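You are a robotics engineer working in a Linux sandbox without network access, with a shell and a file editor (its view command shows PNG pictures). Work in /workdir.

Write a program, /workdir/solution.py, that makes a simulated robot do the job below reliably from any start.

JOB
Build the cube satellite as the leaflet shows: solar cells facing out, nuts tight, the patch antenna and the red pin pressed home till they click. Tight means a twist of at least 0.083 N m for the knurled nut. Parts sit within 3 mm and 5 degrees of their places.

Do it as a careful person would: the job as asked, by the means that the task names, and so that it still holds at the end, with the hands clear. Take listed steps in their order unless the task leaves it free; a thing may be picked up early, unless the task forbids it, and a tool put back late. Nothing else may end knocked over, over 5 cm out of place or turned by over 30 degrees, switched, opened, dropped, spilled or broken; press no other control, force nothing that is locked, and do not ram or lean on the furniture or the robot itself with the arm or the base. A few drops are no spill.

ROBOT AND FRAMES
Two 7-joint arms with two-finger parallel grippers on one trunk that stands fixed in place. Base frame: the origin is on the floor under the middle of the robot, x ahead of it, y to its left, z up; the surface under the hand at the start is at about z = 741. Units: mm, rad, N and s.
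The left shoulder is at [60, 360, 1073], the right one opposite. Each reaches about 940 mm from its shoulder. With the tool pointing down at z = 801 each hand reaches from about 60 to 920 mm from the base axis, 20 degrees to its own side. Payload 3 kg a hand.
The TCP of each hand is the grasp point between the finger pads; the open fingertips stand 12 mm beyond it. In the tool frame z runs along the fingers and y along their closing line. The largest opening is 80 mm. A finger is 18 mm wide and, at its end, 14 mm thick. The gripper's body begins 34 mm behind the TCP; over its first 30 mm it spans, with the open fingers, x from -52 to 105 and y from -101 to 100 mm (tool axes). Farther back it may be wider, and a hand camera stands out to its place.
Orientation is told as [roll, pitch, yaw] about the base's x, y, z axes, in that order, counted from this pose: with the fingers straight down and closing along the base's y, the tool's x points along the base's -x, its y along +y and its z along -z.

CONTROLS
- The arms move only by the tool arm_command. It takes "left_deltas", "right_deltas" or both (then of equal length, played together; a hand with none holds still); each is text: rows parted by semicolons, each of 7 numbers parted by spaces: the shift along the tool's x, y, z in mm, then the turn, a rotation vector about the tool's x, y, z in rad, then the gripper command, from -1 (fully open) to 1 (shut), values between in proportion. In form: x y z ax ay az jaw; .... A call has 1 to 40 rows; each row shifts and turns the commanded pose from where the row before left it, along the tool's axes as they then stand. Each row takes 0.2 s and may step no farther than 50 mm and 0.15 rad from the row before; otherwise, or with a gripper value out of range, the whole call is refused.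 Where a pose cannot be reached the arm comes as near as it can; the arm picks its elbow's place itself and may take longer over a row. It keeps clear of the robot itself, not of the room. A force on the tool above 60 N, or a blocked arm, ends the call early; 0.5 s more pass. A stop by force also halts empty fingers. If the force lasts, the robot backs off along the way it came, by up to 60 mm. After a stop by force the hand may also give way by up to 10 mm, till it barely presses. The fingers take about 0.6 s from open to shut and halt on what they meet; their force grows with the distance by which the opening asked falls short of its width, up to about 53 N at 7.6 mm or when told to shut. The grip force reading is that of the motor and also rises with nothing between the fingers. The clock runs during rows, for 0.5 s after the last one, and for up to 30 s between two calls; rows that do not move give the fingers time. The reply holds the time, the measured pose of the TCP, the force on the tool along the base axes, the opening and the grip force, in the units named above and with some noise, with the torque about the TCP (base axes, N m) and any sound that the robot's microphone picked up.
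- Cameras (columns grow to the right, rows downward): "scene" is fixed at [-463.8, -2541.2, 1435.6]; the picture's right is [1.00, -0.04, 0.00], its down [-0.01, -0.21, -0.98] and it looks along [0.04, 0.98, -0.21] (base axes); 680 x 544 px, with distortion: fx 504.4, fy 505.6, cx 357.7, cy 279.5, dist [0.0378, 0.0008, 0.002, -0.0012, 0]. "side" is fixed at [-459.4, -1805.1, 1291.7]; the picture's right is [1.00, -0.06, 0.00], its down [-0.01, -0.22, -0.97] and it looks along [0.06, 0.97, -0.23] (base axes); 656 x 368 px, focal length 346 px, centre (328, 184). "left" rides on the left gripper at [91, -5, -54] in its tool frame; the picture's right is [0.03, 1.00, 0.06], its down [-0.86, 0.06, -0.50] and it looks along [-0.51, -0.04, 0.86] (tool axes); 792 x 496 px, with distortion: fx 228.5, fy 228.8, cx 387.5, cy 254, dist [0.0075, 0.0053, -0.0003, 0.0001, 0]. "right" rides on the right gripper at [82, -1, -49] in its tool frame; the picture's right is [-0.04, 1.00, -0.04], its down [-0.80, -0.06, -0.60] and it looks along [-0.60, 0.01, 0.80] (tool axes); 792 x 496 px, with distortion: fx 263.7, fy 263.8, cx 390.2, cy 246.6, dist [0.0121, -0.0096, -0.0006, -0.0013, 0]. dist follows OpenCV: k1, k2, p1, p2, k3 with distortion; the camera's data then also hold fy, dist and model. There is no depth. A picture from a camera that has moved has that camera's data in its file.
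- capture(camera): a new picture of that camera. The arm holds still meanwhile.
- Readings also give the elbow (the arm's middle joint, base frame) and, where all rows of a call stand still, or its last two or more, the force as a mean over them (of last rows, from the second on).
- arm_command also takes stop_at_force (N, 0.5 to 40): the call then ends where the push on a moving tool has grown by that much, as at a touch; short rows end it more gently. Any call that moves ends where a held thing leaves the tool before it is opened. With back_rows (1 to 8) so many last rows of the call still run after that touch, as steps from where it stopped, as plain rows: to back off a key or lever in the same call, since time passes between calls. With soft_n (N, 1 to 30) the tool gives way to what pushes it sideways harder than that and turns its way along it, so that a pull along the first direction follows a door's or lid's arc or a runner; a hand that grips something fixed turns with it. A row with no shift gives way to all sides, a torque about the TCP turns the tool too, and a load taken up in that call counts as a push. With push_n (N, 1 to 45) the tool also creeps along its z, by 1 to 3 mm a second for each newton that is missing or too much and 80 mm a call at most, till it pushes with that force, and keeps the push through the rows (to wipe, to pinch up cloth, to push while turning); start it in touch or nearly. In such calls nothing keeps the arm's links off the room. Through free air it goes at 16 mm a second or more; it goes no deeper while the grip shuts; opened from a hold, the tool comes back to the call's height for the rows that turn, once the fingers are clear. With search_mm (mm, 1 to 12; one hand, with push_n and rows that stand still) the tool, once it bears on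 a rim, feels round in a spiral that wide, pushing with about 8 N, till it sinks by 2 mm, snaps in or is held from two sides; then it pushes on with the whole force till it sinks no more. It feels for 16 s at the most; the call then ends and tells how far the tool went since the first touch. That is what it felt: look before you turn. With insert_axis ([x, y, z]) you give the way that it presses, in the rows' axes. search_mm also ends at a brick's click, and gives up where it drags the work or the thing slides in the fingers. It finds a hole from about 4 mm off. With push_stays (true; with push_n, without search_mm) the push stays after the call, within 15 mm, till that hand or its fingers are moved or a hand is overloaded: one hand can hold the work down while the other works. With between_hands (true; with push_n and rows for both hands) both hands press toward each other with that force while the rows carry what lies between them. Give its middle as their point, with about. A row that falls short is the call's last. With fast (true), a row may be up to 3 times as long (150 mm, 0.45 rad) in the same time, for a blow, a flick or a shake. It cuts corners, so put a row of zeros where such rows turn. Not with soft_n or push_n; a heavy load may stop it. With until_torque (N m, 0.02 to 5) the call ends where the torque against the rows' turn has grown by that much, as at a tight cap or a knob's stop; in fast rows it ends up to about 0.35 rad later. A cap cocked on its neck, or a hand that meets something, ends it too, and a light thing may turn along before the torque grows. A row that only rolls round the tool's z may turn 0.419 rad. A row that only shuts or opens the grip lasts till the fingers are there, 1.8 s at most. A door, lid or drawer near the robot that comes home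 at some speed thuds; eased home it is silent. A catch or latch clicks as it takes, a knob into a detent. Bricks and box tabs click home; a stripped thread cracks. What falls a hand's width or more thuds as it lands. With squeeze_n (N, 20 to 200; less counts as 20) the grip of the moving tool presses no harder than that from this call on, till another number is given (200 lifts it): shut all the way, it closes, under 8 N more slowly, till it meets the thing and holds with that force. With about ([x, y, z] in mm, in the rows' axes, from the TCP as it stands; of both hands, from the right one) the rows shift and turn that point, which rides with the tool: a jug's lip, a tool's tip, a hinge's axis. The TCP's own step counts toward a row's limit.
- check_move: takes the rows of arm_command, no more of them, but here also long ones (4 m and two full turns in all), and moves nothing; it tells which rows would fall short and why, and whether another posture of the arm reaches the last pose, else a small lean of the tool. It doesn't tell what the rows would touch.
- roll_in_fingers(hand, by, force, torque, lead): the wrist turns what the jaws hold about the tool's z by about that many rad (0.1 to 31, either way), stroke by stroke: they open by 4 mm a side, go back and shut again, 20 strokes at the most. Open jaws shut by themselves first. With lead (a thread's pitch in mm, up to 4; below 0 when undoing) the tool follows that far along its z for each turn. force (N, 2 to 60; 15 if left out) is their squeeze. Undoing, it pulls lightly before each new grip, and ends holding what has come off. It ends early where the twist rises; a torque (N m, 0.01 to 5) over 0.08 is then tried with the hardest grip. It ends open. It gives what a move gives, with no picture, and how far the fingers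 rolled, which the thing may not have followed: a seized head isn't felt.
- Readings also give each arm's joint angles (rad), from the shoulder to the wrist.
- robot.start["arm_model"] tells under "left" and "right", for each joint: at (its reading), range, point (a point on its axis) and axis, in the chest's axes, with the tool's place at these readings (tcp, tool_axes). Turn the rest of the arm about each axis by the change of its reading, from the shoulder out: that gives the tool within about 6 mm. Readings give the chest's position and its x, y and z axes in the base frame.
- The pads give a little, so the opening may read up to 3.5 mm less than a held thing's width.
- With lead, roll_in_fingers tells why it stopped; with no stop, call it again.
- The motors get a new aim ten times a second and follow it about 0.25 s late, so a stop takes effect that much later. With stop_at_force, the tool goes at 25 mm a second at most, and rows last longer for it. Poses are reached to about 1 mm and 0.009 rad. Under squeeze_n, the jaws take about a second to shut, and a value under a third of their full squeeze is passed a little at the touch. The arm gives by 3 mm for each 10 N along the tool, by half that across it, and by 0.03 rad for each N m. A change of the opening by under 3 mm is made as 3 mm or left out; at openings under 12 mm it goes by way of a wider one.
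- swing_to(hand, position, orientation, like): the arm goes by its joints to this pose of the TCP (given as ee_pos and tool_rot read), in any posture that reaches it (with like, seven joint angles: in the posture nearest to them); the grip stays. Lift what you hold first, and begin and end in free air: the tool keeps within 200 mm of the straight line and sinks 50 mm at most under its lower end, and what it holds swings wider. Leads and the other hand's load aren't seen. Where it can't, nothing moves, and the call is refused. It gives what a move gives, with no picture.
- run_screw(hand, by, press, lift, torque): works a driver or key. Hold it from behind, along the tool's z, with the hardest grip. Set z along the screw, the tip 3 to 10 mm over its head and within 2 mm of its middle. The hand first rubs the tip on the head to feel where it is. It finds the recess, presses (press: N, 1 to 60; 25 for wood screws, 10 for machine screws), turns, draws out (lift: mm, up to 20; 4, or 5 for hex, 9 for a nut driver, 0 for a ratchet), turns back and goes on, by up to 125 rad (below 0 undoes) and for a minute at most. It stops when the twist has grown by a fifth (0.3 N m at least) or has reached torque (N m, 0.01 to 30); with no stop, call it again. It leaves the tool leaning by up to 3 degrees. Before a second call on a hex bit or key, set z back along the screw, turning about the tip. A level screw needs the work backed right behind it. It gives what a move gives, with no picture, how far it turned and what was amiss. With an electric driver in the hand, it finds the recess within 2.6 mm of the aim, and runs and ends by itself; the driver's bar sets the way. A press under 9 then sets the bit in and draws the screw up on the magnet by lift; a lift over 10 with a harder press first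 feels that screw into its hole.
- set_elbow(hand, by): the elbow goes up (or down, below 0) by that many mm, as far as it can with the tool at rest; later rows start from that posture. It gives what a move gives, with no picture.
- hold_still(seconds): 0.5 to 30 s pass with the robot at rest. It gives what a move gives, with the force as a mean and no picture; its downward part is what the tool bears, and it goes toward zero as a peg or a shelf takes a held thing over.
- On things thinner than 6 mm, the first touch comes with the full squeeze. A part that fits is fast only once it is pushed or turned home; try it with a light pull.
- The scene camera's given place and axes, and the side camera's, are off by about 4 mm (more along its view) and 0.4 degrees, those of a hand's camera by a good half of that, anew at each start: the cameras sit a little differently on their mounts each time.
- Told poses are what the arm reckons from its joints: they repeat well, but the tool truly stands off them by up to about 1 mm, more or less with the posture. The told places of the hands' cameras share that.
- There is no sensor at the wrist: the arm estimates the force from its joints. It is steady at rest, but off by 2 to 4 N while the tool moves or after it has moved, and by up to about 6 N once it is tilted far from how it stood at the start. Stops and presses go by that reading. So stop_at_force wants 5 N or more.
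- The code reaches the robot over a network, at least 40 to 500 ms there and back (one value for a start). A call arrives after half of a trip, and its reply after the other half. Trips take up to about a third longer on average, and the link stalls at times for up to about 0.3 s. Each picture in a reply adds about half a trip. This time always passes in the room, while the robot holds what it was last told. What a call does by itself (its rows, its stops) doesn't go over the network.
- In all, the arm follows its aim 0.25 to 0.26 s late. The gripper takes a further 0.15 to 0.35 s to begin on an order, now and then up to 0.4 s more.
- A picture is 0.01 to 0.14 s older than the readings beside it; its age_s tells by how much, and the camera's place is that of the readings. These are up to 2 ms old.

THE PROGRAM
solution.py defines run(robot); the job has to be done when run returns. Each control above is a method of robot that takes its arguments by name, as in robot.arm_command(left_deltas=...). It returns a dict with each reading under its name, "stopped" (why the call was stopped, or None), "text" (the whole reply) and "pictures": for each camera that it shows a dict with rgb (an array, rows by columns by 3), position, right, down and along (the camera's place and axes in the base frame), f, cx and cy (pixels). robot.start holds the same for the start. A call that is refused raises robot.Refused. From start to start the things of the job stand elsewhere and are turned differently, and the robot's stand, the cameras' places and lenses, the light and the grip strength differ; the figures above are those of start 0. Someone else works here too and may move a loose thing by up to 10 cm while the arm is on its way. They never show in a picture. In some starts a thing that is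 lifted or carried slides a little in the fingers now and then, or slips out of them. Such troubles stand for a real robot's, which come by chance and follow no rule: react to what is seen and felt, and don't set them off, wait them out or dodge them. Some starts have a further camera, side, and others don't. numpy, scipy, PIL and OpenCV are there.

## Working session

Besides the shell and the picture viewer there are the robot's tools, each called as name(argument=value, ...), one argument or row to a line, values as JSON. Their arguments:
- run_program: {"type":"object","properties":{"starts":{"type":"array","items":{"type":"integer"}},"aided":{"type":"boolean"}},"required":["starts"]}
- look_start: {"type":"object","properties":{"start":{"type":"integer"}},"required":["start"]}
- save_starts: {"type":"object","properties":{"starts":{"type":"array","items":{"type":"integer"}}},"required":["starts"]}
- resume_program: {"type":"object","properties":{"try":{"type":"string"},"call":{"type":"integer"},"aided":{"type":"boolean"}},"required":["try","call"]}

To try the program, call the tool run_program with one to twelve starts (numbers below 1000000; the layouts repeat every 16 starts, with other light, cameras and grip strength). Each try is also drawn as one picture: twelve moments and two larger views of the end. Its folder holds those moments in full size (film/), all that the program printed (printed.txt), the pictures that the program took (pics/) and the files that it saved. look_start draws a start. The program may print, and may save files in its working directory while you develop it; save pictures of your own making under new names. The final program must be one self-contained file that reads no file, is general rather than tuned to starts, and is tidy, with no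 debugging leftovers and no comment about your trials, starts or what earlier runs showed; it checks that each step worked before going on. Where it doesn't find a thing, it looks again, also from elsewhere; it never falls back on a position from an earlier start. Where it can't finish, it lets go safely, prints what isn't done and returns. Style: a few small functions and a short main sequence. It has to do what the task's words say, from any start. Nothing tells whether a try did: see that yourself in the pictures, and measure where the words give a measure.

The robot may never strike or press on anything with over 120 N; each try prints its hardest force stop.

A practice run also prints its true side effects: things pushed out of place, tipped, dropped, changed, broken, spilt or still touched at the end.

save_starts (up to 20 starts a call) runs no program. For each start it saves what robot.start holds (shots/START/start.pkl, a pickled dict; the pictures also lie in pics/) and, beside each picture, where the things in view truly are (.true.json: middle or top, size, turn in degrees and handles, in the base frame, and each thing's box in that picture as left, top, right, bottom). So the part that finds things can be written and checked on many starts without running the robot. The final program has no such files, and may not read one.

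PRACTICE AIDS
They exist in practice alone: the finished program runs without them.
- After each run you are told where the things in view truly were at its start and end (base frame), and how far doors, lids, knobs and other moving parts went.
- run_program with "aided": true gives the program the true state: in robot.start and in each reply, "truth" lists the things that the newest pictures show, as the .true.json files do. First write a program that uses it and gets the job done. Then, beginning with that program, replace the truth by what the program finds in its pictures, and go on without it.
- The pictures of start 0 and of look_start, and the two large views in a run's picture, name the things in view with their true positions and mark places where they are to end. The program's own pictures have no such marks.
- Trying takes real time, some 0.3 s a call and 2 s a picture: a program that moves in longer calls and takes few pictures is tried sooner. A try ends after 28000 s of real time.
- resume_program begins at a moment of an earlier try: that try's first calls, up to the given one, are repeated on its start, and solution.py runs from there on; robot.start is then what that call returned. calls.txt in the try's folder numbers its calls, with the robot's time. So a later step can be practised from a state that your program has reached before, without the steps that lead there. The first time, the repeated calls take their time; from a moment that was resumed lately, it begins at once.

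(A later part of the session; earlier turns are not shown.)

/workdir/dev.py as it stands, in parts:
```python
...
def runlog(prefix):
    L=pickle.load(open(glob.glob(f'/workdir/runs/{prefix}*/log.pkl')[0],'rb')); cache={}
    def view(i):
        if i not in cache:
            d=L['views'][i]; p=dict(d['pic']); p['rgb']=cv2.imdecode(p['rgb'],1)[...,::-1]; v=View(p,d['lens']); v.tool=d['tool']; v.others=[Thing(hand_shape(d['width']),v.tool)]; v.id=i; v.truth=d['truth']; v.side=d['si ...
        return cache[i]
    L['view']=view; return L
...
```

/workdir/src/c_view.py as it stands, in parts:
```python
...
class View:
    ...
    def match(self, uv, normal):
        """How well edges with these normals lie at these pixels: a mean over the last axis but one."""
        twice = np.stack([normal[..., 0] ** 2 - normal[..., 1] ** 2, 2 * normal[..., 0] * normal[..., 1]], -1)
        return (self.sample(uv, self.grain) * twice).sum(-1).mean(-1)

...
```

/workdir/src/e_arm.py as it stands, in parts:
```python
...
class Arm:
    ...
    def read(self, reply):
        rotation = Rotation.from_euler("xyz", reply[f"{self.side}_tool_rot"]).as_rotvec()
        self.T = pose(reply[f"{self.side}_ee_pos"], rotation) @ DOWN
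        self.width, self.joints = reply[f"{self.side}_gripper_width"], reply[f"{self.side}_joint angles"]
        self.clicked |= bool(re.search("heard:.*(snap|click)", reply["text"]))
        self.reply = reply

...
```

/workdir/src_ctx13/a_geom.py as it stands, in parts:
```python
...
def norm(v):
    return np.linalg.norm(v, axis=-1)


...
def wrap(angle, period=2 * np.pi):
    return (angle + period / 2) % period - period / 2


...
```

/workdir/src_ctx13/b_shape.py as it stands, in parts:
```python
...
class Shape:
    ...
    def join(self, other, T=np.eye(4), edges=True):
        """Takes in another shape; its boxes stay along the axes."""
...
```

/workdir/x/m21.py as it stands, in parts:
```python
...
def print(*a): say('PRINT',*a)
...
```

```bash
cd /workdir && sed -n '836,874p' runs/049_start132/log.txt | cut -c1-200; echo; sed -n '388,420p' runs/049_start68/log.txt | cut -c1-200
```

```text
#402 r arm_ {'squeeze_n': 20} [641.4 108.9 861.6] F [-1.1  0.1 -0.5] Tz -0.18 w 13.6 19.3 q0.9,0.0 
#403 view 98 right
   fit 317 turned_along frame [98] sup 0.07 at [606.38  86.92 733.44] -12.5 moved [ 0.88  2.38 -0.01] [-0.   -0.    0.54]
   fit 318 turned_along frame [98] sup 0.37 at [598.25  99.48 733.24] -32.1 moved [-1.89  0.99 -0.21] [ 0.    0.   -0.79]
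   fit 319 turned_along frame [98] sup 0.27 at [598.25  99.5  733.41] -37.2 moved [ 1.31 -2.1  -0.03] [ 0.    0.   -0.12]
   fit 320 turned_along frame [98] sup 0.23 at [598.53 100.2  733.41] -35.9 moved [ 0.46 -0.77 -0.04] [0.   0.   0.01]
   fit 321 turned_along frame [98] sup 0.59 at [598.31  99.38 733.23] -33.2 moved [-1.17  0.29 -0.21] [-0.   -0.   -0.68]
   fit 322 turned_along frame [98] sup 0.60 at [598.38  99.36 733.26] -33.6 moved [ 0.17 -0.93 -0.19] [-0.   -0.    1.17]
   fit 323 turned_along frame [98] sup 0.62 at [598.32  99.35 733.24] -33.4 moved [-0.52 -0.36 -0.21] [-0.   -0.    0.23]
   true satellite frame [597.0, 100.0, 792.0] -33.0 0 [732.0, 852.0]
TURNED
#404 r arm_ {'squeeze_n': 200} [641.4 109.2 861.6] F [-0.2  1.   1.3] Tz 0.0 w 13.2 51.0 q0.9,-0.0 
#405 r arm_  [641.4 109.2 861.6] F [-0.6  1.1  0.7] Tz 0.0 w 21.1 0.1 q0.9,-0.0 
#406 r arm_  [642.  109.2 900.7] F [-0.3 -0.2  0.2] Tz -0.03 w 21.1 0.0 q0.8,-0.0 
#407 view 99 right
   fit 324 follow frame [99] sup 0.76 at [598.35 100.09 733.25] -33.7 moved [-0.38  0.64  0.01] [-0.   -0.   -0.31]
   fit 325 follow frame [99] sup 0.73 at [598.29 100.18 733.31] -33.7 moved [-0.48  0.68  0.07] [-0.   -0.   -0.32]
#408 r arm_  [ 641.1  108.9 1000.4] F [-0.3 -0.3  0.6] Tz 0.07 w 21.1 0.1 q0.7,-0.0 
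#409 r arm_  [ 420.8 -480.4 1079.1] F [ 0.3  0.2 -0.8] Tz 0.13 w 21.1 0.0 q-0.6,-0.5 
#410 l arm_  [598.1 100.4 897.6] F [-0.7  0.9  1.8] Tz 0.03 w 69.1 0.1 q0.4,0.5 
#411 view 100 left
   fit 326 follow frame [100] sup 0.58 at [597.18 100.73 733.17] -33.5 moved [-1.33 -0.13 -0.08] [-0.   -0.    0.22]
   fit 327 follow frame [100] sup 0.64 at [597.   100.88 733.17] -33.5 moved [-1.56 -0.09 -0.08] [-0.   -0.    0.23]
#412 l arm_  [596.2 100.7 878.1] F [-0.6  0.2  0.8] Tz 0.05 w 47.1 0.0 q0.5,0.5 
#413 l arm_ {'stop_at_force': 10} [596.4 100.5 853.4] F [-1.7  1.1  1.9] Tz 0.12 w 47.1 0.0 q0.5,0.4 
#414 l arm_ {'squeeze_n': 200} [596.4 100.7 853.6] F [-2.3  1.5  2. ] Tz 0.18 w 38.1 51.0 q0.5,0.4 
#415 l arm_  [619.9  98.6 853.4] F [-0.8  1.   1.6] Tz 0.08 w 38.1 50.7 q0.5,0.3 
#416 l arm_  [619.9  98.6 853.4] F [-1.6  0.6  1. ] Tz 0.11 w 48.0 0.0 q0.5,0.3 
#417 l arm_  [619.8  99.1 903.4] F [-0.5  0.9  0.8] Tz -0.03 w 48.0 0.2 q0.4,0.3 
#418 l arm_  [619.8  99.  903.4] F [-0.5  1.   0.8] Tz -0.03 w 80.1 0.1 q0.4,0.3 
#419 view 101 left
   fit 328 follow frame [101] sup 0.66 at [619.75  98.83 733.35] 7.7 moved [ 0.14 -0.2  -0.07] [-0.  -0.   0.2]
   fit 329 follow frame [101] sup 0.66 at [619.75  98.83 733.35] 7.7 moved [ 0.14 -0.2  -0.07] [-0.  -0.   0.2]
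   true satellite frame [620.0, 99.0, 792.0] 8.0 0 [732.0, 852.0]
   true antenna deck [619.0, 99.0, 833.0] 8.0 0 [810.0, 856.0]
   true knurled nut [585.0, 122.0, 847.0] 38.0 0 [839.0, 855.0]
   true knurled nut [646.0, 134.0, 847.0] -179.0 0 [839.0, 855.0]
   true knurled nut [767.0, -337.0, 744.0] 2.0 0 [736.0, 752.0]
=== STATE step9 call 419 t 1077.0 1054.9 real 2239

#172 view 45 left
   fit 171 follow antenna deck [45] sup 0.79 at [599.77 403.03 735.86] 51.3 moved [ 0.26 -0.14 -0.25] [-0.   -0.   -0.01]
   fit 172 follow antenna deck [45] sup 0.79 at [599.77 403.03 735.86] 51.3 moved [ 0.26 -0.14 -0.25] [-0.   -0.   -0.01]
#173 l arm_  [599.4 403.2 803.7] F [ 0.2 -0.6  1.5] Tz -0.06 w 47.9 0.1 q0.5,0.1 
#174 l arm_ {'stop_at_force': 10} [599.2 403.2 779.5] F [-0.8  0.1  2. ] Tz -0.08 w 47.9 0.0 q0.5,0.1 
#175 l arm_ {'squeeze_n': 200} [599.2 403.1 779.5] F [-0.8  0.2  2. ] Tz -0.09 w 38.2 34.8 q0.5,0.1 
#176 l arm_  [602.9 355.5 937. ] F [-0.7  1.4  0.5] Tz -0.23 w 0.0 27.1 q0.2,0.1 heard: thud | stopped in row 7 (left hand): the held thing left the tool; the commanded pose is now the measured one
PRINT Trouble: a thing slipped from the fingers
#177 l arm_  [714.2 409.4 996.7] F [1.1 2.  3.2] Tz -0.04 w 0.0 26.4 q0.6,-0.0 
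#178 view 46 left
#179 l arm_  [ 708.5  129.4 1015.9] F [-0.3  1.   1.5] Tz 0.07 w 0.0 27.1 q0.8,0.1 
#180 view 47 left
#181 l arm_  [ 419.7  479.1 1079.5] F [0.1 0.6 2.5] Tz -0.24 w 0.0 26.6 q-0.5,-0.2 
#182 r arm_  [ 704.4 -297.   984.2] F [-2.1  0.5 -0.8] Tz 0.1 w 79.9 0.0 q0.7,0.5 
#183 view 48 right
#184 r arm_  [ 690.   -22.4 1006.9] F [-1.4  0.1 -0.3] Tz 0.02 w 79.9 0.0 q0.9,0.5 
#185 view 49 right
#186 r arm_  [ 421.  -481.4 1078.2] F [ 1.2  0.1 -0.9] Tz 0.05 w 79.9 0.1 q-0.5,0.2 
#187 l arm_  [575.7 416.2 823.6] F [-2.   3.5  1.3] Tz -0.25 w 69.8 0.1 q0.4,-0.2 
#188 view 50 left
   fit 173 follow antenna deck [50] sup 0.79 at [575.74 415.86 736.18] 50.2 moved [-0.31  0.03 -0.06] [-0.   -0.   -0.13]
   fit 174 follow antenna deck [50] sup 0.79 at [575.73 415.88 736.19] 50.2 moved [-0.31  0.05 -0.05] [-0.   -0.   -0.14]
#189 l arm_  [576.1 416.  804. ] F [-0.1  1.5  2.6] Tz -0.1 w 47.9 0.0 q0.4,-0.2 
#190 l arm_ {'stop_at_force': 10} [576.  416.1 779. ] F [0.7 2.3 2.8] Tz -0.17 w 47.9 0.0 q0.5,-0.2 
#191 l arm_ {'squeeze_n': 200} [576.1 416.1 779. ] F [0.6 2.5 2.8] Tz -0.2 w 38.5 35.2 q0.5,-0.2 
#192 l arm_  [575.1 416.  934.2] F [0.  1.1 1.7] Tz -0.12 w 0.0 7.7 q0.1,-0.3 heard: thud | stopped in row 5 (left hand): the held thing left the tool; the commanded pose is now the measured one
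PRINT Trouble: a thing slipped from the fingers
#193 l arm_  [714.3 309.2 996.5] F [-1.7  0.8  1.6] Tz -0.1 w 0.0 24.6 q0.7,-0.3 
#194 view 51 left
#195 l arm_  [ 695.9   36.9 1016.3] F [0.7 0.1 2.6] Tz -0.02 w 0.0 24.1 q0.9,-0.2 
#196 view 52 left
#197 l arm_  [ 420.3  480.1 1080.3] F [0.3 0.7 3.7] Tz -0.05 w 0.0 25.1 q-0.6,-0.5 
#198 r arm_  [ 704.2 -397.4  984.8] F [-0.8  0.1 -1.1] Tz -0.12 w 79.9 0.1 q0.6,0.3 
```

```bash
cd /workdir && sed -n '1476,1653p' runs/049_start68/log.txt | grep -v best_slid | cut -c1-190 | grep -E "force|firm|follow red|squeeze"
```

```text
   fit 496 follow red pin [186] sup 0.58 at [649.11 -80.05 731.85] -171.8 moved [-0.06 -0.52 -0.04] [0.   0.   2.41]
   fit 497 follow red pin [186] sup 0.68 at [649.12 -79.46 731.83] -174.6 moved [-0.13 -1.11 -0.07] [ 0.    0.   -0.42]
#765 r arm_ {'stop_at_force': 10} [660.6 -78.  745.6] F [ 0.   0.6 -0.4] Tz 0.09 w 20.9 0.1 q0.8,0.1 
#766 r arm_ {'squeeze_n': 200} [660.6 -78.  745.7] F [-0.1  0.6 -0.4] Tz 0.08 w 11.9 34.6 q0.8,0.1 
#768 r arm_ {'stop_at_force': 10} [ 621.  -141.9  745.7] F [0.5 0.1 0. ] Tz 0.29 w 11.5 35.2 q0.7,-0.2 
   fit 498 follow red pin [187] sup 0.14 at [ 620.1  -130.    732.13] 97.1 moved [-0.01 -0.1   0.  ] [0.   0.   1.27]
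   fit 499 follow red pin [187] sup 0.66 at [ 617.83 -131.51  732.  ] 95.4 moved [-1.28  2.31 -0.13] [-0.    0.   -0.39]
   fit 500 follow red pin [188] sup 0.59 at [ 617.65 -130.69  731.99] 97.3 moved [ 0.83  0.1  -0.01] [-0.    0.    1.87]
   fit 501 follow red pin [188] sup 0.60 at [ 618.19 -130.39  731.99] 94.1 moved [ 1.08 -0.47 -0.  ] [ 0.    0.   -1.33]
#776 r arm_ {'stop_at_force': 10} [ 619.  -141.4  747.8] F [ 1.6 -0.3 -2.5] Tz 0.25 w 20.9 0.0 q0.8,-0.3 
#777 r arm_ {'squeeze_n': 200} [ 619.  -141.4  747.8] F [ 1.6 -0.3 -2.6] Tz 0.27 w 11.9 35.5 q0.8,-0.3 
   fit 502 firm red pin [189] sup 0.51 at [624.55  73.41 883.42] 50.3 moved [-0.21  0.17 -0.1 ] [-0.17 -0.02  0.19]
   fit 506 firm red pin [189, 190] sup 0.66 at [624.64  73.59 883.48] 108.7 moved [-0.27  0.28 -0.27] [-0.05 -0.01  0.05]
#785 r arm_ {'stop_at_force': 12} [625.9  58.  872.8] F [ 1.9 -0.4 -1.5] Tz 0.1 w 11.5 35.0 q0.7,-0.0 stopped in row 18 (right hand): FORCE
   fit 519 firm red pin [191] sup 0.63 at [624.02  73.52 884.04] -86.9 moved [0.06 0.04 0.12] [-0.06 -0.02  0.07]
   fit 523 firm red pin [191, 192] sup 0.67 at [624.06  73.51 884.04] -88.3 moved [0.05 0.07 0.14] [-0.05 -0.03  0.06]
#792 r arm_ {'stop_at_force': 12} [625.9  57.7 872.2] F [ 1.6 -0.6 -2.7] Tz 0.1 w 11.5 35.0 q0.7,-0.0 stopped in row 18 (right hand): FORCE
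   fit 536 firm red pin [193] sup 0.63 at [623.38  73.99 883.97] -116.0 moved [ 0.09 -0.4   0.07] [ 0.02 -0.02 -0.01]
   fit 552 firm red pin [193, 194] sup 0.69 at [623.42  74.31 884.11] -143.1 moved [-0.04 -0.32 -0.24] [ 0.17  0.   -0.18]
#799 r arm_ {'stop_at_force': 12} [626.5  58.8 873.5] F [ 1.1 -0.4 -2. ] Tz 0.12 w 11.5 34.6 q0.7,0.0 stopped in row 17 (right hand): FORCE
   fit 565 firm red pin [195] sup 0.61 at [624.06  73.64 883.64] -55.4 moved [ 0.06 -0.08  0.06] [-0.04 -0.03  0.04]
   fit 581 firm red pin [195, 196] sup 0.71 at [624.29  73.88 883.74] -58.8 moved [-0.04  0.18 -0.14] [-0.01 -0.01  0.01]
#806 r arm_ {'stop_at_force': 12} [625.9  57.3 872.8] F [ 1.  -1.  -2.1] Tz 0.14 w 11.5 35.5 q0.7,0.0 stopped in row 18 (right hand): FORCE
   fit 594 firm red pin [197] sup 0.48 at [623.9   73.6  884.23] -45.6 moved [0.11 0.05 0.1 ] [-0.   -0.02  0.  ]
   fit 598 firm red pin [197, 198] sup 0.62 at [623.9   73.8  884.25] -31.2 moved [ 0.09  0.08 -0.1 ] [-0.02 -0.    0.02]
#813 r arm_ {'stop_at_force': 12} [625.5  57.7 865.3] F [ 3.9 -0.7 -0.6] Tz 0.18 w 11.5 35.5 q0.7,0.0 
#814 r arm_ {'stop_at_force': 28} [625.5  57.7 857.7] F [ 0.6 -0.3  0. ] Tz -0.11 w 11.5 35.2 q0.7,0.0 heard: snap | stopped in row 11 (right hand): FORCE
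```

```bash
cd /workdir && cat > s4.py <<'E'
from dev import *
import re
for run in sys.argv[1:]:
    L=runlog(run); txt=open(glob.glob(f'runs/{run}*/log.txt')[0]).read().split('\n')
    calls={int(re.match(r'#(\d+)',l).group(1)):l for l in txt if re.match(r'#\d+ [lr] ',l)}
    nips=[c for c,l in calls.items() if "'squeeze_n': 200" in l and 12<float(re.search(r' w ([\d.]+)',l).group(1))<15.5 and 'stop_at' not in calls.get(c-1,'')]
    for n in nips:
        out=[]
        for i,v in enumerate(L['views']):
            if n-14<v['call']<n+5 and v['truth']:
                fr=[t for t in v['truth'] if 'frame' in t['name']]; nut=sorted([t for t in v['truth'] if 'nut' in t['name'] and norm(np.array(t['centre'][:2])-v['tool'][:2,3])<8],key=lambda t:0)
                l=calls.get(v['call']-1,'')
                out.append('%s%s Tz%s f%s n%s'%('NIP>' if v['call']>n else '', 'roll' if ' roll ' in l else 'str' if 'squeeze' in l else 'up',re.search(r'Tz (\S+)',l).group(1),fr[0]['yaw'] if fr else '?',round(wrap(nut[0]['yaw']-fr[0]['yaw'],360)) if nut and fr else '?'))
        print(run[-3:],n,' | '.join(out))
E
python3 s4.py 049_start132 049_start68 049_start54
```

```text
132 287 str Tz0.05 f5.0 n171 | up Tz-0.15 f5.0 n171 | roll Tz-0.15 f5.0 n105 | str Tz0.0 f-12.0 n42 | NIP>up Tz-0.09 f-12.0 n28
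132 404 str Tz0.02 f-13.0 n-48 | up Tz-0.08 f-13.0 n-48 | roll Tz-0.04 f-13.0 n-114 | str Tz-0.18 f-33.0 n-173 | NIP>up Tz-0.03 f-33.0 n173
132 531 str Tz0.08 f4.0 n75 | up Tz-0.11 f4.0 n75 | roll Tz-0.22 f4.0 n8 | str Tz0.05 f-27.0 n-40 | NIP>up Tz0.02 f-28.0 n-53
132 662 up Tz-0.03 f2.0 n? | roll Tz-0.16 f1.0 n? | str Tz-0.15 f-2.0 n? | str Tz0.09 f-62.0 n? | NIP>up Tz-0.05 f-62.0 n?
t68 347 up Tz0.14 f6.0 n162 | roll Tz-0.13 f6.0 n96 | str Tz0.04 f6.0 n17 | str Tz0.08 f-30.0 n-14 | NIP>up Tz0.09 f-30.0 n-28
t68 479 up Tz-0.12 f7.0 n-56 | roll Tz-0.19 f7.0 n-123 | str Tz0.04 f7.0 n157 | str Tz0.01 f-21.0 n114 | NIP>up Tz-0.13 f-21.0 n100
t68 612 up Tz0.05 f6.0 n63 | roll Tz-0.11 f6.0 n-2 | str Tz0.03 f5.0 n-76 | str Tz-0.05 f4.0 n-117 | str Tz-0.04 f-54.0 n-121 | NIP>up Tz0.09 f-54.0 n-135
t68 742 up Tz0.16 f6.0 n? | roll Tz-0.03 f6.0 n? | str Tz0.0 f6.0 n? | str Tz0.25 f4.0 n? | str Tz0.06 f-28.0 n? | NIP>up Tz-0.15 f-29.0 n?
t54 282 str Tz-0.17 f-103.0 n? | up Tz-0.04 f-103.0 n? | NIP>up Tz-0.14 f-104.0 n?
t54 390 str Tz-0.04 f-104.0 n7 | up Tz-0.12 f-104.0 n7 | NIP>up Tz-0.15 f-105.0 n-14
t54 503 str Tz-0.12 f-107.0 n23 | up Tz-0.06 f-107.0 n23 | NIP>up Tz-0.18 f-108.0 n6
t54 596 str Tz-0.04 f-107.0 n-77 | up Tz-0.11 f-107.0 n-77 | NIP>up Tz-0.15 f-107.0 n-96
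```

```bash
cd /workdir && grep -ln "torque" x/*.py; ls runs | tr '\n' ' ' | cut -c1-1500; grep -h "crack" runs/*/log.txt | head; for f in x/m10.py x/m12.py x/m13.py; do echo "## $f"; head -c 1800 $f; done
```

```text
x/log.py
x/m5.py
x/m6.py
002_start0 003_start0 004_start0 005_start0 006_start0 007_start0 008_start17 008_start18 009_start19 009_start20 009_start21 009_start22 009_start23 009_start24 009_start25 009_start27 009_start28 009_start29 009_start30 009_start31 010_start0 011_start21 011_start22 012_start22 013_start22 014_start22 015_start22 016_start22 017_start22 018_start22 019_start22 020_start22 021_start22 022_start22 023_start22 024_start22 025_start32 025_start33 025_start34 025_start35 026_start32 026_start33 026_start34 026_start35 027_start33 027_start34 027_start35 027_start36 028_start35 029_start37 029_start38 029_start39 029_start40 029_start41 029_start42 029_start43 029_start44 029_start45 029_start46 029_start47 029_start48 030_start49 030_start50 030_start51 030_start52 031_start51 032_start52 033_start52 034_start53 034_start54 034_start55 034_start56 035_start45 035_start54 035_start55 036_start55 037_start55 037_start57 037_start58 037_start59 038_start55 038_start58 038_start60 038_start61 038_start62 038_start63 038_start64 038_start65 038_start66 038_start67 038_start68 038_start70 039_start68 039_start69 039_start71 039_start72 039_start73 039_start74 039_start75 039_start76 039_start77 039_start78 039_start79 039_start80 040_start68 040_start79 040_start80 040_start81 040_start82 040_start83 040_start84 040_start85 040_start86 040_start87 040_start88 040_start89 041_start90 041_start91 041_start92 041_start93 043_start100 043_start101 043_start102 043_start107 043_start108 04
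## x/m10.py

def nuts(arm,*a):
    t=[t for t in TRUTH[0] if 'nut' in t['name'] and norm(t['centre']-arm.T[:3,3])<25]; f=[t for t in TRUTH[0] if 'frame' in t['name']]
    say('   nut',*a,[((x['yaw']-f[0]['yaw'])%360,x['foot_top_z']) for x in t if f],'frame',[(x['centre'],x['yaw']) for x in f],'q7',arm.reply[arm.side+'_joint angles'][6],'t',arm.reply['time_s'],'real %.0f'%(_time.time()-_T0))
_roll=Arm.roll
def roll(arm,*a):
    nuts(arm,'pre'); r=_roll(arm,*a); arm.look(); nuts(arm,'post',r)
    if r:
        arm.send([spin(-0.3),REST]); free=[arm.twist for _ in range(8) if arm.send([spin(0.012)])]
        arm.send([0, shift(z=6), REST], squeeze_n=200)
        tw=[arm.twist for _ in range(16) if arm.send([spin(0.02)])]
        arm.send([shift(z=-6), REST, 21]); arm.aim=arm.T; arm.look(); nuts(arm,'probe',free,tw)
    return r
Arm.roll=roll
_print=print
def print(*a): say('PRINT',*a)
def main(b):
    B=b.bench
    for step in STEPS[len(B.used):][:2]: b.mount(step)
    for step in STEPS[-2:]: b.mount(step); truth('pin','patch','frame')
## x/m12.py
_print=print
def print(*a): say('PRINT',*a)
def main(b):
    B=b.bench; spots_=[]
    plan=[(SPACER,0),(SPACER,0.3),(NUT,0),(NUT,0.2),(NUT,0.5),(PATCH,0),(PANEL,0),(PANEL,0.05)]
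    for kind,tilt in plan:
      try:
        if kind is PANEL: b.next_panel()
        part=B.all_of(kind)[0]
        g=next(roomy_grips(B,b.arms,part,[part.T])); a=g.arm
        free=distance_to(footprint(B.things(),0)|(B.ground>0)|~B.mat)
        free=np.minimum(free,np.min([norm(GRID[...,:2]-p[:2])/2 for p in spots_]+[free],0))*(norm(GRID[...,:2]-a.shoulder[:2])<740)
        p=GRID[np.unravel_index(free.argmax(),free.shape)]+B.table*Z; spots_.append(p); say('spot',kind.name,p,free.max())
        b.take(g); T=shift(*p-part.T[:3,3])@part.T@g.tool
        b.travel(a,shift(z=150)@T@spin(tilt,Y)); a.load=None; a.grip(g.width+25); a.send(5*[REST]); say(a.reply['text'][-80:])
        B.loose.remove(part)
        if kind is PANEL: B.used.append(part)
        a.opening=80; a.move(a.within_reach(a.facing(p,170,lean=0.3))); a.look(); truth(kind.name[-4:])
      except Exception as e: say(traceback.format_exc()[-300:])
    for a in b.arms: b.overview(a,40)
    keep(b,'dropped')
## x/m13.py
_print=print
def print(*a): say('PRINT',*a)
def pin_test(b):
    B=b.bench; step=TOP[5]; b.persist(b.fetch,step); arm=b.grip.arm; entry=B.scale*step.entry
    def tool_at(lift): return shift(z=lift)@B.place_of(b.seat)@inv(arm.load.T)
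    def depth(): return '%.1f'%(tool_at(entry)-arm.T)[2,3]
    b.travel(arm,tool_at(entry+20)); view=arm.look()
    seen=fit(replace(arm.load,T=view.tool@arm.load.T),[view],(1,1,0.3,0.005,0.005,0.02,1e-5),FAR[1:],axes=view.tool[:3,:3]); arm.load.T=inv(view.tool)@seen.T
    b.follow(B.frame,view,0.3); keep(b,'pin')
    for rep in range(3):
        arm.settle(tool_at(entry+8)); arm.touch(-19*Z,12); print('touch12 depth',depth()); arm.look(); arm.move(tool_at(entry+20))
    arm.settle(tool_at(entry+3))
    for d in range(-2,12):
        arm.move(tool_at(entry-d)); say('   depth',d,depth())
        if arm.reply[arm.side+'_wrist_force'][2]>25: break
    print('steps depth',depth()); arm.look(); arm.move(tool_at(entry+20)); b.follow(B.frame,arm.look(),0.3)
    for rep in range(2):
        arm.settle(tool_at(entry+8)); a=arm.aim; g=shift(z=-19)@a; ok=arm.send(arm.steps(a,g,1.2)+[REST],stop_at_force=12); arm.aim=g if ok else arm.T; print('slow12 depth',depth()); arm.move(tool_at(entry+20))
    for rep in range(2):
        arm.settle(tool_at(entry+8)); arm.touch(-19*Z,24); print('touch24 depth',depth()); arm.move(tool_at(entry+20))
    b.follow(B.frame,arm.look(),0.3)
    for off in (0*X,2.5*X,-2.5*Y):
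        arm.settle(shift(*off)@tool_at(entry+3))
        arm.read(b.robot.arm_command(**{arm.side+'_deltas':arm.row(REST)},push_n=10,search_mm=4,insert_axis=(-arm.aim[2,:3]).tolist())); arm.aim=arm.T; print('search',off,'depth',depth()); arm.look()
        arm.move(shift(z=25)@arm.aim); arm.move(tool_at(entry+20)); b.follow(B.frame,arm.look(),0.3)
def
```

```bash
cd /workdir && grep -h "probe" runs/03[12]*/log.txt | cut -c1-400; cat x/m6.py | head -40; for r in 016 017 018; do echo "# $r"; tail -25 runs/${r}_*/log.txt | cut -c1-260; done 2>/dev/null | head -80
```

```text
def yaw(*a):
    t=[t for t in TRUTH[0] if 'nut' in t['name'] and t['centre'][2]>790]; f=[t for t in TRUTH[0] if 'frame' in t['name']]
    say('   nut',*a,[((x['yaw']-f[0]['yaw'])%360,x['foot_top_z']) for x in t],'frame',[(x['centre'],x['yaw']) for x in f],'t',A.reply['time_s'],'real %.0f'%(_time.time()-_T0))
def screw_on(b,a,seat):
    global A
    A=a; B=b.bench; a.grip(21); a.load=None; a.settle(shift(z=1)@a.T)
    M=b.upright(a,seat[:3,3]+13*Z); a.settle(M@spin(-2.4)); a.look(); yaw()
    for k in range(7):
        n=12 if k<6 else 7
        a.send([0,*n*[spin(.4)],21,*n*[spin(-.4)]],squeeze_n=20); a.track(a.aim); a.look(); yaw()
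    keep(b,'down'); b.follow(B.frame,a.look(),STANDING)
    rad=np.arctan2(*seat[1::-1,3]); M=b.upright(a,seat[:3,3]+9.2*Z,[rad,rad+np.pi]); a.settle(shift(z=4)@M@spin(-.5))
    for k in range(7):
        a.settle(M@spin(-.5)); a.send([0 if k else 21,shift(z=6 if k else 0),REST],squeeze_n=200); tz=[]; snd=''
        for i in range(8):
            a.send([spin(.07)]); tz.append(a.reply[a.side+'_ft_torque'][2]); snd+=str(a.reply.get('heard',''))
        f=a.force; a.send([shift(z=-6 if k else 0),REST,21]); a.aim=a.aim@spin(.56); a.look(); yaw(tz,'mean %.3f'%np.mean(tz),f,snd)
Builder.screw_on=screw_on
def main(b):
    B=b.bench; B.frame.shape=frame_shape()
    for st in STACK+TOP[:1]: B.frame.shape.join(st.kind.shape,st.seats[0])
    for s in WALLS[0].seats: B.frame.shape.join(PANEL.shape,s,edges=False)
    b.mount(TOP[1])
# 016
   nut [(69.0, [859.0, 874.0])] frame [([745.0, 9.0, 809.0], -117.0)] t 588.3 real 120 tool -95 j7 -1.019
#250 r roll {'by': 10, 'force': 20, 'torque': 0.12, 'lead': 0.75} [715.2  69.5 876.5] F [ 0.3  0.4 -1.2] Tz -0.15 w 0.0 0.0 fingers rolled: 0.0 | strokes: 0 | stopped: the jaws are shut, and hold nothing
#251 view 10 right
   nut [(69.0, [859.0, 874.0])] frame [([745.0, 9.0, 809.0], -117.0)] t 591.4 real 122 tool -95 j7 -1.019
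#252 r roll {'by': 10, 'force': 20, 'torque': 0.12, 'lead': 0.75} [715.2  69.5 876.5] F [ 0.2  0.3 -1.2] Tz -0.15 w 0.0 0.0 fingers rolled: 0.0 | strokes: 0 | stopped: the jaws are shut, and hold nothing
#253 view 11 right
   nut [(69.0, [859.0, 874.0])] frame [([745.0, 9.0, 809.0], -117.0)] t 594.4 real 124 tool -95 j7 -1.019
#254 r roll {'by': 1.5, 'force': 20, 'torque': 0.16, 'lead': 0.75} [715.2  69.5 876.5] F [ 0.   0.5 -1.3] Tz -0.16 w 0.0 0.0 fingers rolled: 0.0 | strokes: 0 | stopped: the jaws are shut, and hold nothing
#255 view 12 right
   nut [(69.0, [859.0, 874.0])] frame [([745.0, 9.0, 809.0], -117.0)] t 597.5 real 126 tool -95 j7 -1.019
#256 r roll {'by': 1.5, 'force': 20, 'torque': 0.2, 'lead': 0.75} [715.2  69.5 876.5] F [ 0.1  0.4 -1.3] Tz -0.16 w 0.0 0.1 fingers rolled: 0.0 | strokes: 0 | stopped: the jaws are shut, and hold nothing
#257 view 13 right
   nut [(69.0, [859.0, 874.0])] frame [([745.0, 9.0, 809.0], -117.0)] t 600.6 real 129 tool -95 j7 -1.019
#258 r roll {'by': 1.5, 'force': 20, 'torque': 0.25, 'lead': 0.75} [715.2  69.5 876.5] F [ 0.1  0.5 -1.2] Tz -0.15 w 0.0 0.0 fingers rolled: 0.0 | strokes: 0 | stopped: the jaws are shut, and hold nothing
#259 view 14 right
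   nut [(69.0, [859.0, 874.0])] frame [([745.0, 9.0, 809.0], -117.0)] t 603.6 real 131 tool -95 j7 -1.019
#260 r roll {'by': 1.5, 'force': 20, 'torque': 0.3, 'lead': 0.75} [715.2  69.5 876.5] F [ 0.1  0.3 -1.2] Tz -0.16 w 0.0 0.0 fingers rolled: 0.0 | strokes: 0 | stopped: the jaws are shut, and hold nothing
#261 view 15 right
   nut [(69.0, [859.0, 874.0])] frame [([745.0, 9.0, 809.0], -117.0)] t 606.8 real 133 tool -95 j7 -1.019
#262 r roll {'by': 1.5, 'force': 20, 'torque': 0.4, 'lead': 0.75} [715.2  69.5 876.5] F [ 0.1  0.3 -1.3] Tz -0.14 w 0.0 0.0 fingers rolled: 0.0 | strokes: 0 | stopped: the jaws are shut, and hold nothing
#263 view 16 right
   nut [(69.0, [859.0, 874.0])] frame [([745.0, 9.0, 809.0], -117.0)] t 609.9 real 135 tool -95 j7 -1.019
#264 r roll {'by': 1.5, 'force': 20, 'torque': 0.6, 'lead': 0.75} [715.2  69.5 876.5] F [ 0.   0.3 -1.3] Tz -0.15 w 0.0 0.0 fingers rolled: 0.0 | strokes: 0 | stopped: the jaws are shut, and hold nothing
#265 view 17 right
   nut [(69.0, [859.0, 874.0])] frame [([745.0, 9.0, 809.0], -117.0)] t 613.0 real 137 tool -95 j7 -1.019
# 017
#241 r arm_  [716.2  70.2 881.3] F [1.6 0.2 1.7] Tz -0.01 w 20.8 0.0 
#242 view 7 right
   nut [(95.0, [857.0, 872.0])] frame [([689.0, 39.0, 809.0], -89.0)] t 570.7 real 137 tool -2 j7 -2.532
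#243 r arm_ {'squeeze_n': 20} [716.3  70.  880.8] F [1.  0.5 0.5] Tz -0.01 w 13.9 17.8 
#244 r arm_  [715.6  70.  880.8] F [ 1.5 -1.2  2.6] Tz 0.02 w 13.9 18.1 
#245 r arm_  [715.6  70.  880.8] F [0.8 0.4 2.1] Tz -0.04 w 20.8 0.0 
#246 r arm_  [716.1  70.6 881.3] F [0.1 1.2 0.4] Tz -0.11 w 20.8 0.1 
#247 view 8 right
   nut [(-132.0, [856.0, 872.0])] frame [([688.0, 40.0, 809.0], -88.0)] t 580.9 real 158 tool -2 j7 -2.546
#248 r arm_ {'squeeze_n': 20} [716.1  70.4 880.8] F [ 0.8 -0.4 -0.1] Tz -0.11 w 13.7 18.0 
#249 r arm_  [715.6  69.9 880.6] F [2.8 1.6 2. ] Tz -0.06 w 13.9 18.6 
#250 r arm_  [715.6  69.9 880.7] F [0.1 2.3 1. ] Tz -0.06 w 20.8 0.0 
#251 r arm_  [715.9  70.2 881.1] F [-0.4  0.   0.7] Tz -0.03 w 20.8 0.0 
#252 view 9 right
   nut [(0.0, [856.0, 872.0])] frame [([688.0, 39.0, 809.0], -89.0)] t 590.9 real 179 tool -2 j7 -2.539
#253 r arm_  [715.7  69.9 881.6] F [ 1.1  0.8 -0.7] Tz -0.13 w 20.8 0.1 
#254 r roll {'by': 10, 'force': 20, 'torque': 0.12, 'lead': 0.5} [716.1  69.9 881.3] F [-1.1 -0.6 -0.5] Tz -0.14 w 23.3 0.0 fingers rolled: 4.869 | strokes: 4 | stopped: the twist at the wrist rose to the torque asked for
#255 view 10 right
   nut [(60.0, [855.0, 871.0])] frame [([688.0, 40.0, 809.0], -89.0)] t 622.8 real 246 tool 162 j7 0.777
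#256 r roll {'by': 10, 'force': 20, 'torque': 0.12, 'lead': 0.5} [715.5  69.6 881.1] F [0.  0.1 3.4] Tz -0.09 w 22.9 0.0 fingers rolled: 2.705 | strokes: 3 | stopped: the twist at the wrist rose to the torque asked for
#257 view 11 right
   nut [(52.0, [855.0, 871.0])] frame [([688.0, 39.0, 809.0], -90.0)] t 652.3 real 304 tool -121 j7 -0.468
#258 r roll {'by': 10, 'force': 20, 'torque': 0.12, 'lead': 0.5} [715.1  66.7 883.4] F [ 0.5  0.9 -0.7] Tz -0.07 w 0.0 36.7 fingers rolled: 5.725 | strokes: 4 | stopped: the grip shut on nothing
#259 view 12 right
   nut [(46.0, [855.0, 871.0])] frame [([690.0, 47.0, 809.0], -88.0)] t 701.6 real 423 tool -44 j7 -1.689
# 018
   nut 27 23.1 twist 0.040 [(39.0, [855.0, 871.0])] frame [([686.0, 39.0, 809.0], -91.0)] t 651.9 real 399 z 875.0
#280 r arm_ {'squeeze_n': 35} [714.7  68.9 875.3] F [0.9 0.9 1.6] Tz -0.05 w 13.9 35.1 
#281 r arm_  [715.4  68.9 875.2] F [-1.2  0.1  0.8] Tz 0.17 w 13.4 32.4 
#282 r arm_  [715.4  68.9 875.2] F [-1.3  0.1  0.8] Tz 0.09 w 21.4 0.0 
#283 r arm_  [715.2  68.5 874.9] F [0.9 1.3 0.7] Tz -0.15 w 21.4 0.1 
#284 view 15 right
   nut 35 32.4 twist 0.080 [(35.0, [855.0, 871.0])] frame [([686.0, 39.0, 809.0], -92.0)] t 659.9 real 415 z 874.9
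#285 r arm_ {'squeeze_n': 45} [715.   68.8 875.1] F [0.  1.2 0. ] Tz -0.1 w 13.9 42.4 
#286 r arm_  [715.1  68.4 875.1] F [ 2.  -0.8 -0.3] Tz 0.21 w 13.4 39.8 
#287 r arm_  [714.5  69.  874.9] F [0.1 0.5 0.6] Tz 0.11 w 21.4 0.0 
#288 r arm_  [714.3  69.1 874.4] F [ 0.4 -0.3  1.8] Tz -0.06 w 21.4 0.0 
#289 view 16 right
   nut 45 39.8 twist 0.100 [(27.0, [855.0, 871.0])] frame [([685.0, 40.0, 809.0], -93.0)] t 667.4 real 432 z 874.4
#290 r arm_ {'squeeze_n': 200} [714.6  68.8 874.7] F [0.6 0.  2.7] Tz -0.06 w 13.7 64.4 
#291 r arm_  [714.8  68.8 874.7] F [0.8 0.4 0.3] Tz 0.03 w 13.7 64.1 
#292 r arm_  [714.8  68.8 874.8] F [-0.1  1.1  0.3] Tz -0.02 w 20.6 0.2 
#293 r arm_  [715.   68.6 875.3] F [-1.2  3.2  1.8] Tz -0.07 w 20.6 0.0 
#294 view 17 right
   nut 200 64.1 twist 0.050 [(-2.0, [855.0, 871.0])] frame [([676.0, 51.0, 809.0], -118.0)] t 675.0 real 453 z 875.3
#295 r arm_ {'squeeze_n': 200} [714.8  69.  875.2] F [-1.8  1.3  0.9] Tz -0.01 w 13.7 63.3 
#296 r arm_  [715.2  68.5 875.5] F [-0.5  0.5  2.4] Tz 0.19 w 13.7 63.9 
#297 r arm_  [715.2  68.6 875.5] F [0.  1.8 2.4] Tz 0.13 w 20.6 0.1 
#298 r arm_  [715.   69.  875.1] F [-0.8 -0.3  0.3] Tz 0.14 w 20.6 0.1 
#299 view 18 right
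   nut 200 63.9 twist 0.060 [(-31.0, [855.0, 871.0])] frame [([670.0, 63.0, 809.0], -145.0)] t 682.8 real 475 z 875.1
```

```bash
cd /workdir && for r in 018 019 020 021 022 023 028; do echo "# $r"; grep -h "^   nut" runs/${r}_*/log.txt | cut -c1-330 | tail -14; done 2>/dev/null; cat x/m5.py | head -30
```

```text
# 018
   nut 20 16.8 twist -0.030 [(57.0, [857.0, 873.0])] frame [([688.0, 39.0, 809.0], -86.0)] t 553.5 real 147 z 879.6
   nut 20 17.3 twist 0.000 [(142.0, [857.0, 873.0])] frame [([688.0, 38.0, 809.0], -87.0)] t 565.1 real 189 z 879.6
   nut 20 17.7 twist -0.010 [(-131.0, [856.0, 872.0])] frame [([688.0, 37.0, 809.0], -87.0)] t 576.2 real 220 z 879.7
   nut 20 17.3 twist -0.010 [(-43.0, [856.0, 872.0])] frame [([688.0, 37.0, 809.0], -86.0)] t 587.8 real 253 z 879.9
   nut 20 17.6 twist 0.000 [(71.0, [855.0, 871.0])] frame [([689.0, 37.0, 809.0], -86.0)] t 599.3 real 284 z 879.4
   nut 20 17.7 twist 0.000 [(49.0, [855.0, 871.0])] frame [([688.0, 38.0, 809.0], -87.0)] t 610.6 real 318 z 879.6
   nut 20 16.9 twist -0.120 [(43.0, [855.0, 871.0])] frame [([686.0, 39.0, 809.0], -90.0)] t 621.8 real 342 z 879.3
   nut 20 17.8 twist 0.120 [(41.0, [855.0, 871.0])] frame [([686.0, 39.0, 809.0], -91.0)] t 636.1 real 367 z 875.7
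   nut 20 17.7 twist 0.010 [(40.0, [855.0, 871.0])] frame [([686.0, 39.0, 809.0], -91.0)] t 643.9 real 382 z 875.0
   nut 27 23.1 twist 0.040 [(39.0, [855.0, 871.0])] frame [([686.0, 39.0, 809.0], -91.0)] t 651.9 real 399 z 875.0
   nut 35 32.4 twist 0.080 [(35.0, [855.0, 871.0])] frame [([686.0, 39.0, 809.0], -92.0)] t 659.9 real 415 z 874.9
   nut 45 39.8 twist 0.100 [(27.0, [855.0, 871.0])] frame [([685.0, 40.0, 809.0], -93.0)] t 667.4 real 432 z 874.4
   nut 200 64.1 twist 0.050 [(-2.0, [855.0, 871.0])] frame [([676.0, 51.0, 809.0], -118.0)] t 675.0 real 453 z 875.3
   nut 200 63.9 twist 0.060 [(-31.0, [855.0, 871.0])] frame [([670.0, 63.0, 809.0], -145.0)] t 682.8 real 475 z 875.1
# 019
# 020
# 021
# 022
# 023
   nut [(137.0, [855.0, 871.0])] frame [([672.0, 42.0, 809.0], -109.0)] t 625.9 real 399
   nut 20 0.15 turned 0.33 held 0.01 [(137.0, [855.0, 871.0])] frame [([672.0, 42.0, 809.0], -109.0)] t 638.2 real 422
   nut 20 0.2 turned 0.34 held -0.02 [(136.0, [855.0, 871.0])] frame [([671.0, 42.0, 809.0], -109.0)] t 648.9 real 446
   nut 20 0.25 turned 0.59 held 0.00 [(134.0, [855.0, 871.0])] frame [([671.0, 42.0, 809.0], -109.0)] t 660.2 real 472
   nut 20 0.3 turned 0.60 held 0.01 [(132.0, [855.0, 871.0])] frame [([670.0, 41.0, 809.0], -109.0)] t 671.4 real 498
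   nut 35 0.2 turned 0.06 held -0.03 [(129.0, [855.0, 871.0])] frame [([671.0, 42.0, 809.0], -110.0)] t 679.9 real 514
   nut 35 0.25 turned 0.60 held 0.08 [(123.0, [855.0, 871.0])] frame [([669.0, 43.0, 809.0], -111.0)] t 690.9 real 538
   nut 35 0.3 turned 0.21 held 0.00 [(122.0, [855.0, 871.0])] frame [([670.0, 43.0, 809.0], -112.0)] t 700.5 real 557
   nut 35 0.35 turned 0.60 held 0.05 [(116.0, [855.0, 871.0])] frame [([669.0, 44.0, 809.0], -113.0)] t 712.2 real 584
   nut 35 0.4 turned 0.60 held 0.13 [(111.0, [855.0, 871.0])] frame [([666.0, 49.0, 809.0], -121.0)] t 724.3 real 612
   nut 35 0.5 turned 0.60 held 0.15 [(109.0, [855.0, 871.0])] frame [([666.0, 50.0, 809.0], -124.0)] t 734.5 real 634
   nut 35 0.3 turned 0.59 held 0.10 [(106.0, [855.0, 871.0])] frame [([664.0, 51.0, 809.0], -126.0)] t 746.2 real 671
   nut 35 0.25 turned 0.09 held -0.05 [(106.0, [855.0, 871.0])] frame [([665.0, 52.0, 809.0], -127.0)] t 756.1 real 694
   nut 35 0.2 turned 0.01 held 0.01 [(106.0, [855.0, 871.0])] frame [([666.0, 51.0, 809.0], -129.0)] t 764.2 real 722
# 028
   nut post False [(100.0, [858.0, 874.0])] frame [([650.0, 92.0, 809.0], -91.0)] q7 -0.487 t 962.9 real 1302
   nut pre [(100.0, [858.0, 874.0])] frame [([650.0, 92.0, 809.0], -91.0)] q7 0.873 t 966.0 real 1303
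   nut post False [(19.0, [857.0, 874.0])] frame [([650.0, 92.0, 809.0], -91.0)] q7 -0.492 t 973.7 real 1331
   nut pre [(19.0, [857.0, 874.0])] frame [([650.0, 92.0, 809.0], -91.0)] q7 0.873 t 976.8 real 1332
   nut post False [(299.0, [857.0, 874.0])] frame [([650.0, 92.0, 809.0], -91.0)] q7 -0.49 t 984.4 real 1356
   nut pre [(299.0, [857.0, 874.0])] frame [([650.0, 92.0, 809.0], -91.0)] q7 0.871 t 989.6 real 1358
   nut post False [(219.0, [857.0, 873.0])] frame [([650.0, 92.0, 809.0], -91.0)] q7 -0.492 t 997.2 real 1384
   nut pre [(219.0, [857.0, 873.0])] frame [([650.0, 92.0, 809.0], -91.0)] q7 0.88 t 1000.3 real 1385
   nut post False [(138.0, [857.0, 873.0])] frame [([650.0, 92.0, 809.0], -91.0)] q7 -0.489 t 1007.7 real 1411
   nut pre [(138.0, [857.0, 873.0])] frame [([650.0, 92.0, 809.0], -91.0)] q7 0.878 t 1010.8 real 1413
   nut post False [(63.0, [857.0, 873.0])] frame [([650.0, 92.0, 809.0], -91.0)] q7 -0.487 t 1019.6 real 1443
   nut pre [(63.0, [857.0, 873.0])] frame [([650.0, 92.0, 809.0], -91.0)] q7 0.874 t 1022.8 real 1444
   nut post True [(68.0, [857.0, 873.0])] frame [([650.0, 92.0, 809.0], -92.0)] q7 0.792 t 1034.7 real 1474
   nut probe [-0.01, 0.06, 0.0, -0.01, 0.01, 0.04, 0.05, 0.04] [0.1, 0.14, 0.19, 0.15, 0.22, 0.23, 0.3, 0.28, 0.23, 0.22, 0.3, 0.18, 0.24, 0.28, 0.25, 0.26] [(51.0, [857.0, 873.0])] frame [([650.0, 92.0, 809.0], -92.0)] q7 0.684 t 1060.5 real 1547
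def main(b):
    B=b.bench; R=b.robot
    for i,step in enumerate(TOP[1:3]):
        grip,seat,load=b.bring(step); a=grip.arm; say('nut z',(a.T@load.T)[2,3],'seat',B.place_of(seat)[2,3]); a.look(); truth('nut'); keep(b,'on%d'%i)
        if i==0:
            for k in range(3):
                a.read(R.roll_in_fingers(hand=a.side,by=12,force=20,torque=0.12,lead=1)); v=a.look(); truth('nut','frame')
        else:
            for k in range(4):
                a.send([spin(.4)]*4,push_n=5,until_torque=.15); a.grip(grip.opening); a.send([spin(-.4)]*4); a.look(); truth('nut','frame'); a.grip(0)
        a.aim=a.T; b.leave(step,grip,seat); keep(b,'nut%d'%i)
_t=truth
def truth(*n):
    TRUTH[0]=[t for t in TRUTH[0] if t['centre'][2]>790]; _t(*n)
```

```bash
cd /workdir; cat > s1.py <<'E'
import glob,re
n=0
for f in sorted(glob.glob('runs/0[2-4]*/log.txt')):
    if '046_' in f or f<'runs/037': continue
    L=open(f).read().split('\n'); n+=any('STATE step10' in l for l in L)
    end=[l for l in L if 'STOPPED' in l or 'PRINT done' in l]
    for i,l in enumerate(L):
        if 'left the tool' in l:
            g=[x for x in L[:i] if 'squeeze_n' in x][-1]; st=[x for x in L[:i] if 'STATE' in x][-1:]
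            print(f[5:17],st[0].split()[2] if st else '','| grip',re.search(r'\} (\[.*?\])',g).group(1),re.search(r'w [\d.]+ [\d.]+',g).group(0),'| lost',re.search(r'\[.*?\]',l).group(0),re.search(r'row \d+',l).group(0),end[-1][6:40] if end else '')
print(n)
E
python3 s1.py
```

```text
037_start59/ step7 | grip [ 731.  -131.7  848. ] w 1.2 30.9 | lost [ 730.4 -131.4  946.9] row 3 STOPPED the troubles do not end
037_start59/ step8 | grip [ 765.1 -129.5  848. ] w 1.2 30.8 | lost [ 764.8 -129.8  984.3] row 4 STOPPED the troubles do not end
038_start68/ step5 | grip [597.9 287.5 753.4] w 34.9 34.5 | lost [597.  287.  908.8] row 5 STOPPED the troubles do not end
038_start68/ step12 | grip [ 740.1 -299.8  757.8] w 13.7 34.7 | lost [662.2  62.2 913.2] row 14 STOPPED the troubles do not end
039_start68/ step11 | grip [614.9  92.1 860.4] w 14.0 18.0 | lost [616.2  91.2 861.3] row 23 STOPPED the troubles do not end
039_start68/ step11 | grip [581.5  89.1 861. ] w 14.0 17.8 | lost [580.7  89.7 861.6] row 35 STOPPED the troubles do not end
039_start72/ step15 | grip [617.3 -81.7 753.2] w 42.7 30.8 | lost [617.  -80.6 912.5] row 35 done
039_start73/ survey | grip [652.3 -12.2 844.3] w 69.1 33.9 | lost [655.1   8.8 887. ] row 9 done
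039_start73/ arranged | grip [ 829.4 -402.2  763.3] w 68.5 33.7 | lost [ 820.7 -407.5  816.2] row 6 done
039_start77/ survey | grip [623.5 -35.6 839.7] w 67.9 58.4 | lost [627.4 -36.6 883. ] row 6 done
040_start82/ step2 | grip [857.3 419.8 757.9] w 34.0 52.0 | lost [857.2 419.5 912.3] row 5 done
043_start107 step10 | grip [839.8 411.7 798. ] w 41.3 43.0 | lost [840.2 411.3 917.7] row 4 done
043_start95/ survey | grip [ 625.9 -161.   852.3] w 68.0 43.8 | lost [ 627.8 -154.   894.7] row 5 done
043_start97/ step2 | grip [777.9 506.3 771.9] w 34.6 58.4 | lost [777.3 506.8 927.7] row 5 done
043_start99/ step2 | grip [ 790.2 -286.5  768.2] w 33.5 40.1 | lost [ 790.2 -287.   908.1] row 4 STOPPED the troubles do not end
043_start99/ step6 | grip [738.7 -66.2 842.2] w 1.2 39.7 | lost [738.9 -66.1 987.8] row 4 STOPPED the troubles do not end
044_start105 step12 | grip [ 767.3 -352.4  763.3] w 14.4 43.0 | lost [ 684.2 -127.3  919.9] row 19 done
044_start111 survey | grip [709.3  15.4 757.9] w 41.6 62.1 | lost [705.3  10.7 777.4] row 5 STOPPED the troubles do not end
044_start111 step5 | grip [ 707.4 -467.2  765.7] w 36.2 62.3 | lost [ 706.5 -466.4  923. ] row 5 STOPPED the troubles do not end
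045_start105 step1 | grip [ 829.2 -400.   762.8] w 5.2 43.0 | lost [ 829.1 -400.   893.7] row 4 done
045_start111 step10 | grip [800.7  36.9 760. ] w 41.2 62.0 | lost [722.2  94.4 895. ] row 23 done
045_start113 step2 | grip [776.5 506.6 770.3] w 34.6 49.6 | lost [776.5 507.  890.4] row 4 done
045_start95/ step7 | grip [ 773.7 -163.   839.8] w 1.0 44.3 | lost [657.2  63.9 972.2] row 14 STOPPED the troubles do not end
049_start68/ step6 | grip [599.2 403.1 779.5] w 38.2 34.8 | lost [602.9 355.5 937. ] row 7 done
049_start68/ step6 | grip [576.1 416.1 779. ] w 38.5 35.2 | lost [575.1 416.  934.2] row 5 done
71
```

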